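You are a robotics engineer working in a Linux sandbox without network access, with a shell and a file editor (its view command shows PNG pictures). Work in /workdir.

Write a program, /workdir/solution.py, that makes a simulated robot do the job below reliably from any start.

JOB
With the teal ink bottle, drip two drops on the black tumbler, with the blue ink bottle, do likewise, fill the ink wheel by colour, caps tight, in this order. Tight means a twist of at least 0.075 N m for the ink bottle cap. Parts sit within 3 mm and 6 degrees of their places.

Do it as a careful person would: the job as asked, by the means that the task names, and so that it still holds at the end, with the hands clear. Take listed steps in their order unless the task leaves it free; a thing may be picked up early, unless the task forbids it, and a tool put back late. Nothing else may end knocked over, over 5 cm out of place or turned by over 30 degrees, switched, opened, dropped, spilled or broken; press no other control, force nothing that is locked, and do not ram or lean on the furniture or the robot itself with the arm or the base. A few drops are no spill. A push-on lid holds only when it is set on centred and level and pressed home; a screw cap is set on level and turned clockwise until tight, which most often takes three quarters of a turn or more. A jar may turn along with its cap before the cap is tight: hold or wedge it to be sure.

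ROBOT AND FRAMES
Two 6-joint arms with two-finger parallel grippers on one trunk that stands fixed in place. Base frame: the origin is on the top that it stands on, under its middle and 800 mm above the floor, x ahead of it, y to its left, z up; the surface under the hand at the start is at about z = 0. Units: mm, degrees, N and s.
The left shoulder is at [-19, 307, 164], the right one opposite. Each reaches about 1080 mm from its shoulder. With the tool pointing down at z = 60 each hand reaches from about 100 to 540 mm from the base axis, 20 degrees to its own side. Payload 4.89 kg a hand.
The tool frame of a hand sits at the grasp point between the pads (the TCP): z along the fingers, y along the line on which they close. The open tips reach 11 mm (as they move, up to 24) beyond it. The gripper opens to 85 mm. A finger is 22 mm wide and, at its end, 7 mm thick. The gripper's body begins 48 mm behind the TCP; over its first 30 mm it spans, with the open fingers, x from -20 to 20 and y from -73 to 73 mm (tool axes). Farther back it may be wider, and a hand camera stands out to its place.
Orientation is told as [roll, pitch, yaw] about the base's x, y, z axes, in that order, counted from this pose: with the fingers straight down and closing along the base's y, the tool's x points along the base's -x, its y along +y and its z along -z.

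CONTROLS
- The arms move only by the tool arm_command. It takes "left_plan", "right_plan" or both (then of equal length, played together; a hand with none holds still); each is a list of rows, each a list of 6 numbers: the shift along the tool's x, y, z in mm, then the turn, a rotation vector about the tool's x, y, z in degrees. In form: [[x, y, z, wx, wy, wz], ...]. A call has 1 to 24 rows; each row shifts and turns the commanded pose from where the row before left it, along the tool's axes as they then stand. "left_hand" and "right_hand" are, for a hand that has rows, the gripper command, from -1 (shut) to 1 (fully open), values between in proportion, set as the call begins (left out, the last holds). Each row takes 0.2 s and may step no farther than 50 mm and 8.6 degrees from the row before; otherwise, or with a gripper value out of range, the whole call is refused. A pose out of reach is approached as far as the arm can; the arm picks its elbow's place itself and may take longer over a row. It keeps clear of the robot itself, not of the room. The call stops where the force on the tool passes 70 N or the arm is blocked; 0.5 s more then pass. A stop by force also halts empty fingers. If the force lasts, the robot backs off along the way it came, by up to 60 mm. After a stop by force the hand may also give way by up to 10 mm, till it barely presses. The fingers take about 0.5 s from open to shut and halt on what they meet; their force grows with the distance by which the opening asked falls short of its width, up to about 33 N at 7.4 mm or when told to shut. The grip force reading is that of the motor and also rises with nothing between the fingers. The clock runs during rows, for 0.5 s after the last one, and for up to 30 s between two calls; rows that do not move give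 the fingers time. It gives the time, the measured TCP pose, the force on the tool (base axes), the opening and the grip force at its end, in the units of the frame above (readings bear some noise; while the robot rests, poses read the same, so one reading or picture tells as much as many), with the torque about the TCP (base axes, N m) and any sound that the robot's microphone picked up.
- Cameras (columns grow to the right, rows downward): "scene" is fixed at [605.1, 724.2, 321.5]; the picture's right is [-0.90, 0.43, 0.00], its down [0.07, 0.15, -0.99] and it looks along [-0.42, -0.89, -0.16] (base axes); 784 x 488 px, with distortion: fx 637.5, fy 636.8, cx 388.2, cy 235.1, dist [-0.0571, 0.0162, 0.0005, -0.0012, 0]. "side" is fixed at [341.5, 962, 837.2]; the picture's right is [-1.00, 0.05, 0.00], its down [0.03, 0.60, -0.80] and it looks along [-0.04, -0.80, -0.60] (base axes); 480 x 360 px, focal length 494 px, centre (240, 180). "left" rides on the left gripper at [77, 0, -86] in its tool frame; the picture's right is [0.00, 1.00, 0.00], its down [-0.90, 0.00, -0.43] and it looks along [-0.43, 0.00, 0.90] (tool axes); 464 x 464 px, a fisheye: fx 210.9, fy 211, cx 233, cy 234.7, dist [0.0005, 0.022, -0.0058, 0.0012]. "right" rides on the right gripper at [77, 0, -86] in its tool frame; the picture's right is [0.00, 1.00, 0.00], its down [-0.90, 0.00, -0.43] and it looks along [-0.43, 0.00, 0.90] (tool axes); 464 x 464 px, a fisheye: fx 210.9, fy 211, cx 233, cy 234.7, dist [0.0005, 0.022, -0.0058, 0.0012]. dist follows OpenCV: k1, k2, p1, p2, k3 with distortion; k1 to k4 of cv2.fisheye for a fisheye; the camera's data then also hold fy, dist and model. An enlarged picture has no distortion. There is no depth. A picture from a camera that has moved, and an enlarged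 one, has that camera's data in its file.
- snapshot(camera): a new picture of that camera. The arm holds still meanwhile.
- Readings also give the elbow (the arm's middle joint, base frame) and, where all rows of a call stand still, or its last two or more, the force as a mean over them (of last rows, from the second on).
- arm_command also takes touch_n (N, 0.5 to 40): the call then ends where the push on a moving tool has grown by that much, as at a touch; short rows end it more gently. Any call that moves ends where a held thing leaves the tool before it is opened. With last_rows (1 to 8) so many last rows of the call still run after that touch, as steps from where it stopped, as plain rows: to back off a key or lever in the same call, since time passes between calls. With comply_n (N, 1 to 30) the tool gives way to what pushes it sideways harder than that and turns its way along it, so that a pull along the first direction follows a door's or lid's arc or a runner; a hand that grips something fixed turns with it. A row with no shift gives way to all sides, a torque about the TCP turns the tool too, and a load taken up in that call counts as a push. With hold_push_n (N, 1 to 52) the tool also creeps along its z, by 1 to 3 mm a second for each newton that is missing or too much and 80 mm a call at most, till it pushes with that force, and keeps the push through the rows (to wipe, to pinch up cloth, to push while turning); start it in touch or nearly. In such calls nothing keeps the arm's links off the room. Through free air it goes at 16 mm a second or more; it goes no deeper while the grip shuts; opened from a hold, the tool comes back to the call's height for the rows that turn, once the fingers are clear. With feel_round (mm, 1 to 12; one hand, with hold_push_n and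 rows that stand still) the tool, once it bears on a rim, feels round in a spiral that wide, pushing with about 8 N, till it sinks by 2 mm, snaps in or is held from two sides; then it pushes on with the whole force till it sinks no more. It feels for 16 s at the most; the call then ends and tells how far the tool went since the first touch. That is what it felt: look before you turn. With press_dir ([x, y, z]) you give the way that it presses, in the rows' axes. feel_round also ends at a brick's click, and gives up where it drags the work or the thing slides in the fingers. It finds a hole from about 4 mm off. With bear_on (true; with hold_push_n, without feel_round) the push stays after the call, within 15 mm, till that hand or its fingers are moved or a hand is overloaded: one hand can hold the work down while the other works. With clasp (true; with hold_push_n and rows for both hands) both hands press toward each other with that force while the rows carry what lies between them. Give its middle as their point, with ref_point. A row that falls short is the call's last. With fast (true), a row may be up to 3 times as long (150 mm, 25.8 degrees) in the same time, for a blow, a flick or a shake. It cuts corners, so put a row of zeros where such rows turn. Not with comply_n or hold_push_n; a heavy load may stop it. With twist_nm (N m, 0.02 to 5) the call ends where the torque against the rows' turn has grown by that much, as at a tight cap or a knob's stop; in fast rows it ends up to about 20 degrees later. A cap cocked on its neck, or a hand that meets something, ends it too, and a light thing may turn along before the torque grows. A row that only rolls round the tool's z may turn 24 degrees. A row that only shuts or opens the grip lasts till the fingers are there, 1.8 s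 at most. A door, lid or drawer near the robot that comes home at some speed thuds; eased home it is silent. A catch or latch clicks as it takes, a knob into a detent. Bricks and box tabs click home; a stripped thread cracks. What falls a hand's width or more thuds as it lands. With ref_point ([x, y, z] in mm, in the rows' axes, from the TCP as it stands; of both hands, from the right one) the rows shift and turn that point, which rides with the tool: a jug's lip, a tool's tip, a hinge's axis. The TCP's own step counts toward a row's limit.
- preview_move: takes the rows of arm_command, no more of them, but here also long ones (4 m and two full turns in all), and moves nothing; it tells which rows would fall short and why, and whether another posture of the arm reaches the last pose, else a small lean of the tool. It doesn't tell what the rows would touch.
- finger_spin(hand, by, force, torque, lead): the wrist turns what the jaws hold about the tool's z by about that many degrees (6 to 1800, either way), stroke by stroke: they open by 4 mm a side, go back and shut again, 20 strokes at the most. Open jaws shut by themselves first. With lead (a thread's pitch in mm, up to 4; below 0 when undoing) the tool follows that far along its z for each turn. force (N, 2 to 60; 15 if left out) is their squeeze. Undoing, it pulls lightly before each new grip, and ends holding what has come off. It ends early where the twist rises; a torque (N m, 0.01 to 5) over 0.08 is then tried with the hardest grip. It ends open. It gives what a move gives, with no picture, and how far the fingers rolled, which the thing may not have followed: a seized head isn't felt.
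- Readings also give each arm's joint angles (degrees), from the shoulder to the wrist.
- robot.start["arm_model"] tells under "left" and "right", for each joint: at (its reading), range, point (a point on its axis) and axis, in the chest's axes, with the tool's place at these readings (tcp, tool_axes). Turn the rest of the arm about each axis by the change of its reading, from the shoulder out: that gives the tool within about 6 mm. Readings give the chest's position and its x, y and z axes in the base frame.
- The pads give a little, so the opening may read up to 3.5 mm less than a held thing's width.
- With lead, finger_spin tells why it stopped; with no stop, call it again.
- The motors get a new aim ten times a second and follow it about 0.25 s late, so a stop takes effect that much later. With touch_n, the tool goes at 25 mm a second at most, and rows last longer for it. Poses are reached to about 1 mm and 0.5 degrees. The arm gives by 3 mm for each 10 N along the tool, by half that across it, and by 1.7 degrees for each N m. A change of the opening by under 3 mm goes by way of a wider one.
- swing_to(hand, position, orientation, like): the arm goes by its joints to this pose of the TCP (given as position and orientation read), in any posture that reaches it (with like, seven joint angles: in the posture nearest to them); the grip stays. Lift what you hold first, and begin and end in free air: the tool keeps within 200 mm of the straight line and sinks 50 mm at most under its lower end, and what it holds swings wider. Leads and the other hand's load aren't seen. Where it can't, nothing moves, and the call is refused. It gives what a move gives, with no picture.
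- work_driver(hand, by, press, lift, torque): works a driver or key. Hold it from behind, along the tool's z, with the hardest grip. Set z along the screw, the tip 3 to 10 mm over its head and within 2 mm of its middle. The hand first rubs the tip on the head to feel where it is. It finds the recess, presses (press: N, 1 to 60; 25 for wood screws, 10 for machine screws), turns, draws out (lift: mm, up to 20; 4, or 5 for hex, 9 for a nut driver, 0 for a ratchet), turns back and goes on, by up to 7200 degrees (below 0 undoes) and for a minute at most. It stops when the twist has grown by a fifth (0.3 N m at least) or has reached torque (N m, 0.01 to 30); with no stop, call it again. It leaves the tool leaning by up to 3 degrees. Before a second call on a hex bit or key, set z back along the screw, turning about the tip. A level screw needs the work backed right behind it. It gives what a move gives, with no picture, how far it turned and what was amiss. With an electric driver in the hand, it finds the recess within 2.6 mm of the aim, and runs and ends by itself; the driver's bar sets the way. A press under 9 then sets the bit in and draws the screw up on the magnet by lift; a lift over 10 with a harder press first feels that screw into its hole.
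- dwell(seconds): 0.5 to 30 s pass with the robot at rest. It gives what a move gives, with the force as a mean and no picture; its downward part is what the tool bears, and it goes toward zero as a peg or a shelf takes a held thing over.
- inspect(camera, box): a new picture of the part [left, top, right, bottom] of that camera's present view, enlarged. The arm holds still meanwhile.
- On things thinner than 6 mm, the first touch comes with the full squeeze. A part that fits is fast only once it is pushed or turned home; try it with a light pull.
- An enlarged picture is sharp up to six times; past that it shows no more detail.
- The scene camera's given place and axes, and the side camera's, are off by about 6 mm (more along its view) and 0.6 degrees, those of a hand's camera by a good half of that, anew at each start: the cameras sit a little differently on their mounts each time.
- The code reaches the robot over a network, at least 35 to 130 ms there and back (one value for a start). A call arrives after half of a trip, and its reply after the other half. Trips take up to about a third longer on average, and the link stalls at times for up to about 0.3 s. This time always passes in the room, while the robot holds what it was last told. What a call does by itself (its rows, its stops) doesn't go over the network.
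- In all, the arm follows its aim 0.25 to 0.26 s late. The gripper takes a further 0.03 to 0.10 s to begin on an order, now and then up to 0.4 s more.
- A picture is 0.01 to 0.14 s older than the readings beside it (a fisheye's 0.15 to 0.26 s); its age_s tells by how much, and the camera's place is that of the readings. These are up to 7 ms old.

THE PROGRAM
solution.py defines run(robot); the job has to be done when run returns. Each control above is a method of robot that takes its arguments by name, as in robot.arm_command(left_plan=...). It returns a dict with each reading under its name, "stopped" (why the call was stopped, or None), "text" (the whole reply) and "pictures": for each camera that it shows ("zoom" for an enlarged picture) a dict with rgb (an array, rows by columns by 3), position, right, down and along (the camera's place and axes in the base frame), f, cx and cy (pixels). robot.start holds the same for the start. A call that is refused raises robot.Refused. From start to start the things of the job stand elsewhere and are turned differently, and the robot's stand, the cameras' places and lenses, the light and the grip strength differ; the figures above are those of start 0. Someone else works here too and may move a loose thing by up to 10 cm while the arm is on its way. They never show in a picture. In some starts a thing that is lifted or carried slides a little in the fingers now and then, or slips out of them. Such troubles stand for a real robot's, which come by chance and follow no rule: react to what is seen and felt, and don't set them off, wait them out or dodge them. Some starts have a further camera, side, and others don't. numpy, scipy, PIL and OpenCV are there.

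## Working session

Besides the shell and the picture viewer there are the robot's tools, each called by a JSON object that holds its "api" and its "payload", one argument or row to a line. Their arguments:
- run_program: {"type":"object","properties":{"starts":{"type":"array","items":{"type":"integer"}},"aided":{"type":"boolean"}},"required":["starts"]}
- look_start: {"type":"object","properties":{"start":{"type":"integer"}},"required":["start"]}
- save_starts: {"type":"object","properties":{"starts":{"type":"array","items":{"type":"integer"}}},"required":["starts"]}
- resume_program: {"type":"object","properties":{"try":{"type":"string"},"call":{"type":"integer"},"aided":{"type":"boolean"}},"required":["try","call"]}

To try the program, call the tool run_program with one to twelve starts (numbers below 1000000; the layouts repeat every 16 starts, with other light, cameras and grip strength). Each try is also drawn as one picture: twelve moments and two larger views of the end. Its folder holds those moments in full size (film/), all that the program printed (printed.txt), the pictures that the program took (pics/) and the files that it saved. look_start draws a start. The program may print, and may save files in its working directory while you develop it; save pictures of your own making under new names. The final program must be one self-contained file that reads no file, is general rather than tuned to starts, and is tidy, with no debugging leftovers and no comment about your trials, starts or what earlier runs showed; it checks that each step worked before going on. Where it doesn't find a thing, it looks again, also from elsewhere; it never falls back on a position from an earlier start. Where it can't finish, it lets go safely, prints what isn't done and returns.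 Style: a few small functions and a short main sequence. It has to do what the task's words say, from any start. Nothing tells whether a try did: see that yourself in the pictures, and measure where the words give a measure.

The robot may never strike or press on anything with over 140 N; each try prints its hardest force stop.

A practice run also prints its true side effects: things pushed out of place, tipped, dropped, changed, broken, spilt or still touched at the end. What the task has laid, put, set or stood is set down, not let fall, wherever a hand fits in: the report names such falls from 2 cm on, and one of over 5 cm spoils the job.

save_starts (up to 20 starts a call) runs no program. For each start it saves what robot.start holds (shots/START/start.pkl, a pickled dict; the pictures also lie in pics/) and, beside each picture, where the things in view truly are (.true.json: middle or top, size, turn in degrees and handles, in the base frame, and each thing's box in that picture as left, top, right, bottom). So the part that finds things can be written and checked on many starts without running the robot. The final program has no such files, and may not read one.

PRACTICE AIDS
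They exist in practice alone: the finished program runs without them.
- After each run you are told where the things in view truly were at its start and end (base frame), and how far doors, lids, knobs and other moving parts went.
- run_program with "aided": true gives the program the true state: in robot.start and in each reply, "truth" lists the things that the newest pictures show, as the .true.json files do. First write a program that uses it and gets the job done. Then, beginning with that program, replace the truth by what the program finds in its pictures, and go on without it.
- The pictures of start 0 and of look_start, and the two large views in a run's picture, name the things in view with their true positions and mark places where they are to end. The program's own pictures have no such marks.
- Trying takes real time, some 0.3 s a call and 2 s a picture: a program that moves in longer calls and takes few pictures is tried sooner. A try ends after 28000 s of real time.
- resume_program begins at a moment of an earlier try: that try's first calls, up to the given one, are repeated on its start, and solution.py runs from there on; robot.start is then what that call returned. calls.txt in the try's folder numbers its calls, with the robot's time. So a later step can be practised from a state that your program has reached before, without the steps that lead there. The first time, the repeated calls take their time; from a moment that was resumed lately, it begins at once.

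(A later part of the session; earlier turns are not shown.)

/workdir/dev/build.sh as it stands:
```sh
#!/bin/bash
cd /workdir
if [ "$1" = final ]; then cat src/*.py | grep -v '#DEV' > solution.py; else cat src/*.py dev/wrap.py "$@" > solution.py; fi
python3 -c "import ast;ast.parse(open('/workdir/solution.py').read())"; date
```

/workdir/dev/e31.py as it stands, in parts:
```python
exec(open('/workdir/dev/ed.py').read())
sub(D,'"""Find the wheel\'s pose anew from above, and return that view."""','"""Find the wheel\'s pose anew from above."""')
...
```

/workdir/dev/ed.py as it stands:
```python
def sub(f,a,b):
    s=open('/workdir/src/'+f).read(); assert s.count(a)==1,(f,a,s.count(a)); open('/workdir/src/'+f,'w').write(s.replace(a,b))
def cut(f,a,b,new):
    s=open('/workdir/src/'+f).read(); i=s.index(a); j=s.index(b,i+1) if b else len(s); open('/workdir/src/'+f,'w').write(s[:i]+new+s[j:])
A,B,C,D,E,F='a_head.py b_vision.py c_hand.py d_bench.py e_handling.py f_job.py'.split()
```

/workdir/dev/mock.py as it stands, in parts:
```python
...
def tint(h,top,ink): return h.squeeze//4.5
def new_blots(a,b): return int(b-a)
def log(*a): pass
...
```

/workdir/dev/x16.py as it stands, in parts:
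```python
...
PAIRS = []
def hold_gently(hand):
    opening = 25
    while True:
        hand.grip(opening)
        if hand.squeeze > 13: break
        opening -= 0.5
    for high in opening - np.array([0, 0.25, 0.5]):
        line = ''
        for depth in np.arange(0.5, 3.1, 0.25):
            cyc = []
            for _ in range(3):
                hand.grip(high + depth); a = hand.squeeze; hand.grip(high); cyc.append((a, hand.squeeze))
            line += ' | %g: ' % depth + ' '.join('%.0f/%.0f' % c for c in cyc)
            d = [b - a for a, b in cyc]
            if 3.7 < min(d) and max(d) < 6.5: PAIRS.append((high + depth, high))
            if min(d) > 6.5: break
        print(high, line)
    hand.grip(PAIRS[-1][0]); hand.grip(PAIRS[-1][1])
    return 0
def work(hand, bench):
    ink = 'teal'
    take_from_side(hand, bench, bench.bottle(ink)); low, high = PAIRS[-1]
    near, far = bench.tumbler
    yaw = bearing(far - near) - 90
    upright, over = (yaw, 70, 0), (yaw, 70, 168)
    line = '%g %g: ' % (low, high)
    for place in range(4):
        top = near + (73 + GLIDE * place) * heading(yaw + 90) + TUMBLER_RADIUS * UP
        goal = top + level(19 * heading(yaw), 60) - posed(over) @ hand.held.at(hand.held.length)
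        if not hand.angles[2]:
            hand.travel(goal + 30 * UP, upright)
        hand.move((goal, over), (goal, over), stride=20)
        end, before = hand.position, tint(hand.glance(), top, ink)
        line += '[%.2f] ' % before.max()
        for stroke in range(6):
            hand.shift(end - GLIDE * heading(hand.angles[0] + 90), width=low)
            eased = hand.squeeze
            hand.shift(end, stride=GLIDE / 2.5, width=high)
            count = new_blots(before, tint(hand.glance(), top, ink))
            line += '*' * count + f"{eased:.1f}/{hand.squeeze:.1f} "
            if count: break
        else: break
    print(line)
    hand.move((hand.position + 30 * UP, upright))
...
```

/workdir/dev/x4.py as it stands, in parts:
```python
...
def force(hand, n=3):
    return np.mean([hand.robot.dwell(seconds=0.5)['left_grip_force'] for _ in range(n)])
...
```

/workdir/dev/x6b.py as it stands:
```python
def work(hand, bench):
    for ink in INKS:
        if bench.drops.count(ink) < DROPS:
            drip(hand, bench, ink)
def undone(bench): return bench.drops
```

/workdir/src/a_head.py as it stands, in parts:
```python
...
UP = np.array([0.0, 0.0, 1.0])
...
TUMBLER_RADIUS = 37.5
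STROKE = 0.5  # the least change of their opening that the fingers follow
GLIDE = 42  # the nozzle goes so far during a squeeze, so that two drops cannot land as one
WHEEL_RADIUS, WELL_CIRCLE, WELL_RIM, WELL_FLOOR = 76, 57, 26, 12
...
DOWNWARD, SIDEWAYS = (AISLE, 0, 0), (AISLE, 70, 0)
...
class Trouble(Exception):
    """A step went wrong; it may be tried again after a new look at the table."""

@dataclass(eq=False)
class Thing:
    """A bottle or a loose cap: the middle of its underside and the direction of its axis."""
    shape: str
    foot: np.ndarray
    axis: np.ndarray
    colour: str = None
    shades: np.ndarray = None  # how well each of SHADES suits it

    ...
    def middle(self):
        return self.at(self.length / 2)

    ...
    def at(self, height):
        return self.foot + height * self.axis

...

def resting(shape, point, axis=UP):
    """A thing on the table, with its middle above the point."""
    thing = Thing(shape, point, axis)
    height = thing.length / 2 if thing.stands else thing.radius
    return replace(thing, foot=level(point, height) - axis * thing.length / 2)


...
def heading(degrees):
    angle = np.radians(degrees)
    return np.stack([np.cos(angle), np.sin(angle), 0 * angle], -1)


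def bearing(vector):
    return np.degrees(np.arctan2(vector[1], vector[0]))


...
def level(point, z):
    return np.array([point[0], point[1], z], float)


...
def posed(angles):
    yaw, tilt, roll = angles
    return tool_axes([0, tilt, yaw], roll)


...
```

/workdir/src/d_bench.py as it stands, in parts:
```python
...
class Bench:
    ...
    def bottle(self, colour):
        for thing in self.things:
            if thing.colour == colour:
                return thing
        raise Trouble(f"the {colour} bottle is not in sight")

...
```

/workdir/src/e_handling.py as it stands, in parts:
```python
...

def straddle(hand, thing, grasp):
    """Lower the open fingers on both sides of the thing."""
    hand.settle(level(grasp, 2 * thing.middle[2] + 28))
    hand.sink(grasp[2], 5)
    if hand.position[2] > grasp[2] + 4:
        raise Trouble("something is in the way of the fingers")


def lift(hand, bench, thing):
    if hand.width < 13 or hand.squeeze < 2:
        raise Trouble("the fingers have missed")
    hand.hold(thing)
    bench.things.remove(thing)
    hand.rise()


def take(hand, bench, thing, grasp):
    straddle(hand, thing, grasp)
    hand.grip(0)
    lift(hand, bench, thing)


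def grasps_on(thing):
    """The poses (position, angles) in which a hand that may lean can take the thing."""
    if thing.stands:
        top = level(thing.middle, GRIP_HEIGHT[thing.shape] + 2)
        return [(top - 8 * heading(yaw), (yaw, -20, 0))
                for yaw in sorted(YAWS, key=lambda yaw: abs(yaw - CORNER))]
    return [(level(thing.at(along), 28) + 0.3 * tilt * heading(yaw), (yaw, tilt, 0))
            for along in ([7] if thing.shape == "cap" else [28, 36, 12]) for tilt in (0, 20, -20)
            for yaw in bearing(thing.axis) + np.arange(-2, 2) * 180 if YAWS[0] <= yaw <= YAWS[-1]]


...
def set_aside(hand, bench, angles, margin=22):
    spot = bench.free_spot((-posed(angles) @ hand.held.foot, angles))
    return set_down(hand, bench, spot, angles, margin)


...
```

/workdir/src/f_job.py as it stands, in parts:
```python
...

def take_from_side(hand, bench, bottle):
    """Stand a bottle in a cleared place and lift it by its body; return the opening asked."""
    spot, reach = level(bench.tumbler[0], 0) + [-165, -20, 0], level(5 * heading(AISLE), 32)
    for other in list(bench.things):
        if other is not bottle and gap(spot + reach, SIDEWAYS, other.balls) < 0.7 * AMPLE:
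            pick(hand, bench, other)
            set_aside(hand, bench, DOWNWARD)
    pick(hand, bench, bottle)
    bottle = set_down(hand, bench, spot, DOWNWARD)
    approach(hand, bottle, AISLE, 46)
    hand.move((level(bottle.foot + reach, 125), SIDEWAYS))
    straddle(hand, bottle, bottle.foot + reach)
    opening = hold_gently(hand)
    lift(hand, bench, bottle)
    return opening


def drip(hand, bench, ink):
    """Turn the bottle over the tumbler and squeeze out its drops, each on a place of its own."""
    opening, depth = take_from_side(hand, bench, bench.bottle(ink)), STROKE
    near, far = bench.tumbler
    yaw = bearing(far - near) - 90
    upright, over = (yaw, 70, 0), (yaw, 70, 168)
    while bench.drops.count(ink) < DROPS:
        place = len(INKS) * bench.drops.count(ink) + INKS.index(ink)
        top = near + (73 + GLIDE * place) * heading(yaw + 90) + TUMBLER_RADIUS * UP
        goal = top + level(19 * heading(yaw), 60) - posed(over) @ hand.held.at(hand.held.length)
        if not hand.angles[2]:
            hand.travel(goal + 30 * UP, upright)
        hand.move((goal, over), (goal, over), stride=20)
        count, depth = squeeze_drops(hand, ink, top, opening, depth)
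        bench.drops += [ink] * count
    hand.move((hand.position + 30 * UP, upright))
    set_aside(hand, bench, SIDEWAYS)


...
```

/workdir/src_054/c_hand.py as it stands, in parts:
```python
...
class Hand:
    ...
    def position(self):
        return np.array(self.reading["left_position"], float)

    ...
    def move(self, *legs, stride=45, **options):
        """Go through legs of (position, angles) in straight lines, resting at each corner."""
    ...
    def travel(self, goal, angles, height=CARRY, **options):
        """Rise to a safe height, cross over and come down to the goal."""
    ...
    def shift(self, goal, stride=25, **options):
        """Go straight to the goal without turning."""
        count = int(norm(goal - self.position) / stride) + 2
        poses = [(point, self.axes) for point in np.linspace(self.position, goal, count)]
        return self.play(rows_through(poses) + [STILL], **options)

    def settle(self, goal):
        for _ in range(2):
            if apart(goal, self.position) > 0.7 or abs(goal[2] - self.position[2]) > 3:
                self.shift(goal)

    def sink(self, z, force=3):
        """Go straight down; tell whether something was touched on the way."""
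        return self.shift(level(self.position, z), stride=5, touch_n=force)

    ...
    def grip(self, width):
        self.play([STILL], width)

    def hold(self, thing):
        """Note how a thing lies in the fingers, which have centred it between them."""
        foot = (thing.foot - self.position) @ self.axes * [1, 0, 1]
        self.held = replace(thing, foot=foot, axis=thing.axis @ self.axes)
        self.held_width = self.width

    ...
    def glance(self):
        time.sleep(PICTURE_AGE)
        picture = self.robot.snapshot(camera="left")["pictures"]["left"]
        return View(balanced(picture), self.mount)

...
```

View /workdir/view/a.png

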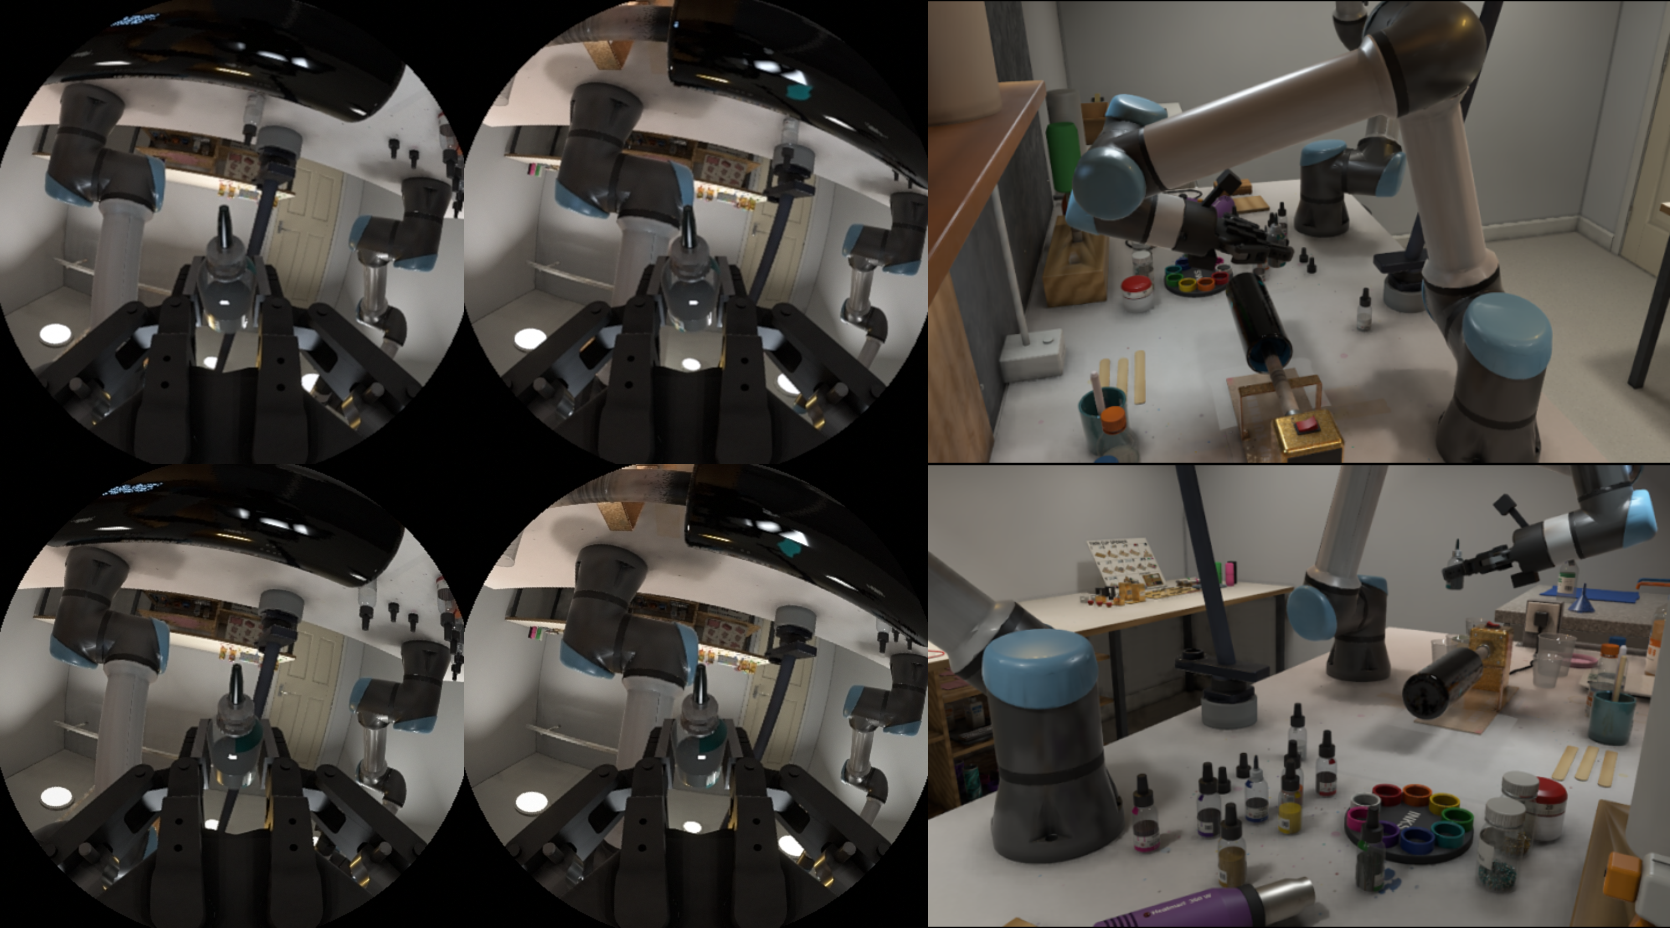

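```bash
cd /workdir && cat > /tmp/e.py <<'EOF'
exec(open('/workdir/dev/ed.py').read())
cut(F,'def hold_gently','def take_from_side','''def stroke(hand, pump, start, end):
    """Ease the grip on the way to start, squeeze on the way to end; return the rise in force."""
    hand.shift(start, width=pump.slack)
    eased = hand.squeeze
    hand.shift(end, stride=GLIDE / 2.5, width=pump.tight)
    return hand.squeeze - eased


def tune_pump(hand):
    """Find a stroke that keeps a firm hold on the upright bottle and is worth less than a drop."""
    here = hand.position
    for tight in np.arange(BODY_GRIP, 16, -0.5):
        for depth in np.arange(0.75, 3.6, 0.25):
            pump = Pump(tight + depth, tight)
            rise = stroke(hand, pump, here, here)
            if hand.squeeze < FIRM or rise > MOST_RISE:
                break
            if rise > LEAST_RISE and LEAST_RISE < stroke(hand, pump, here, here) < MOST_RISE:
                return pump
    raise Trouble("the fingers find no stroke to pump with")


def squeeze_drops(hand, ink, top, pump):
    """Pump till ink shows on the tumbler; return the number of drops."""
    end, before = hand.position, tint(hand.glance(), top, ink)
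    for _ in range(20):
        rise = stroke(hand, pump, end - GLIDE * heading(hand.angles[0] + 90), end)
        if rise > MOST_RISE + 0.5:
            pump.slack -= 0.25
        elif rise < LEAST_RISE / 2:
            pump.slack += 0.25
        count = new_blots(before, tint(hand.glance(), top, ink))
        log("drops", count, f"{pump.slack:g}-{pump.tight:g}:{hand.squeeze - rise:.1f}+{rise:.1f}")  #DEV
        if count:
            return count
    raise Trouble("no drop has come")


''')
sub(F,'lift it by its body; return the opening asked."""','lift it by its body."""')
sub(F,'''    straddle(hand, bottle, bottle.foot + reach)
    opening = hold_gently(hand)
    lift(hand, bench, bottle)
    return opening
''','''    take(hand, bench, bottle, bottle.foot + reach, BODY_GRIP)
''')
sub(F,"    opening, depth = take_from_side(hand, bench, bench.bottle(ink)), STROKE\n","    take_from_side(hand, bench, bench.bottle(ink))\n    pump = tune_pump(hand)\n")
sub(F,'''        count, depth = squeeze_drops(hand, ink, top, opening, depth)
        bench.drops += [ink] * count
''','''        bench.drops += [ink] * squeeze_drops(hand, ink, top, pump)
''')
cut(E,'def straddle','def grasps_on','''def take(hand, bench, thing, grasp, opening=0):
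    """Lower the open fingers on both sides of the thing, close them and lift it."""
    hand.settle(level(grasp, 2 * thing.middle[2] + 28))
    hand.sink(grasp[2], 5)
    if hand.position[2] > grasp[2] + 4:
        raise Trouble("something is in the way of the fingers")
    hand.grip(opening)
    if hand.width < 13 or hand.squeeze < 2:
        raise Trouble("the fingers have missed")
    hand.hold(thing)
    bench.things.remove(thing)
    hand.rise()


''')
sub(A,'STROKE = 0.5  # the least change of their opening that the fingers follow\n','''BODY_GRIP, FIRM = 23.5, 14.5  # the opening that lifts a bottle by its body; a squeeze to pump at
LEAST_RISE, MOST_RISE = 3.9, 6.6  # of the squeeze in one stroke; a greater one can give two drops
''')
sub(A,'''def resting(''','''@dataclass
class Pump:
    """The two openings between which the fingers work a bottle."""
    slack: float
    tight: float


def resting(''')
EOF
python3 /tmp/e.py; grep -n "straddle\|lift(" src/*.py; cat > dev/x15.py <<'EOF'
DROPS = 3
ATTEMPTS = 1
def drip(hand, bench, ink):
    take_from_side(hand, bench, bench.bottle(ink)); n = hand.robot.n
    pump = tune_pump(hand)
    near, far = bench.tumbler
    yaw = bearing(far - near) - 90
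    upright, over = (yaw, 70, 0), (yaw, 70, 168)
    log("drops", 0, "|%d|" % ((hand.robot.n - n) / 2))
    while bench.drops.count(ink) < DROPS:
        place = bench.drops.count(ink)
        top = near + (73 + 50 * place + 25 * (ink != "teal")) * heading(yaw + 90) + TUMBLER_RADIUS * UP
        goal = top + level(19 * heading(yaw), 60) - posed(over) @ hand.held.at(hand.held.length)
        if not hand.angles[2]:
            hand.travel(goal + 30 * UP, upright)
        hand.move((goal, over), (goal, over), stride=20)
        bench.drops += [ink] * squeeze_drops(hand, ink, top, pump)
    hand.move((hand.position + 30 * UP, upright))
    set_aside(hand, bench, SIDEWAYS)
EOF
dev/build.sh && timeout 300 python3 dev/mock.py 2>&1 | tail -5; dev/build.sh dev/x15.py dev/x6b.py; sed -n 1,60p dev/mock.py
```

```text
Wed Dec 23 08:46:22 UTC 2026
Trouble: no drop has come
Trouble: force
Trouble: force
Not done: just 2 drops of teal ink, just 2 drops of blue ink, seating the red bottle, seating the orange bottle, seating the yellow bottle, seating the green bottle, seating the teal bottle, seating the blue bottle, seating the purple bottle, seating the pink bottle, seating the white bottle, tightening the red cap, tightening the orange cap, tightening the yellow cap, tightening the green cap, tightening the teal cap, tightening the blue cap, tightening the purple cap, tightening the pink cap, tightening the white cap
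301.8000000000002 186
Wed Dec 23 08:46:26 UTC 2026
# kinematic dry run to catch plain code errors
exec(open('/workdir/dev/off.py').read())
import pickle,types
time.sleep=lambda s:0
start=pickle.load(open('/workdir/shots/12/start.pkl','rb'))
class R:
    class Refused(Exception): pass
    def __init__(s): s.start=start; s.p=np.array(start['left_position'],float); s.a=tool_axes(start['left_orientation']); s.w=85; s.t=0; s.n=0
    def dwell(s,seconds): return start
    def preview_move(s,left_plan): return dict(text="ok")
    def arm_command(s,left_plan=(),right_plan=(),left_hand=None,**o):
        stop=None; s.n+=1
        if left_hand is not None: s.w=(left_hand+1)*42.5
        for i,r in enumerate(left_plan):
            assert norm(r[:3])<=50 and (norm(r[3:])<=8.6 or not any(r[:5])),r
            if FAIL and np.random.rand()<FAIL: stop='force'; break
            s.p=s.p+s.a@r[:3]; s.a=s.a@Rotation.from_rotvec(r[3:],degrees=True).as_matrix()
        s.t+=0.2*len(left_plan or right_plan)+0.6
        if 'touch_n' in o and s.w<30: stop='asked'; s.p[2]+=6
        if 'twist_nm' in o: stop='asked'
        ori=(Rotation.from_matrix(s.a)*Rotation.from_euler('Y',180,degrees=True).inv()).as_euler('xyz',degrees=True)
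        return dict(left_position=s.p,left_orientation=ori,left_width=max(s.w,15),left_grip_force=4+max(26-s.w,0)*3,stopped=stop)
def survey(hand,bench,offset):
    bench.wheel=np.array([416,-200,20.]); bench.wells=np.arange(9); bench.tumbler=[np.array([350,20,96.]),np.array([350,250,96.])]
    bench.things=[Thing('open' if c in INKS else 'capped',np.array([200+60*(i%2),-100-30*i,0.]),UP,c) for i,c in enumerate(COLOURS) if c not in bench.seated]+[Thing('cap',np.array([150,-150-50*i,0.]),UP) for i in (0,1)]
    bench.things[-1].axis=heading(40); bench.things[0].foot[:2]=(180,-400)
def locate_wheel(hand,bench): hover(hand,bench.wheel,hand.angles[0])
Hand.look=lambda s,p,h:s
def fit_thing(v,t,*a): return 0.7,t
Hand.glance=lambda s:s
def tint(h,top,ink): return h.squeeze//4.5
def new_blots(a,b): return int(b-a)
def log(*a): pass
Spy=lambda r:r
for FAIL in (0,0.001,0.002,0.002,0.004,0.004):
    r=R(); run(r); print(r.t,r.n)
```

```bash
cd /workdir && sed -i 's|^def tint(h,top,ink).*|def tint(h,top,ink): return h.robot.n//5|' dev/mock.py && dev/build.sh && timeout 300 python3 dev/mock.py 2>&1 | cut -c1-100 | grep -v "Trouble: force"; dev/build.sh dev/x15.py dev/x6b.py
```

```text
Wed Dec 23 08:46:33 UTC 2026
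Done.
638.1999999999996 317
Done.
660.1999999999994 328
Done.
665.7999999999995 331
Done.
656.5999999999995 324
Not done: seating the red bottle, seating the white bottle, tightening the red cap, tightening the o
394.40000000000026 220
Not done: seating the red bottle, seating the white bottle, tightening the red cap, tightening the o
376.8000000000002 205
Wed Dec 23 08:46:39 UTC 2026
```

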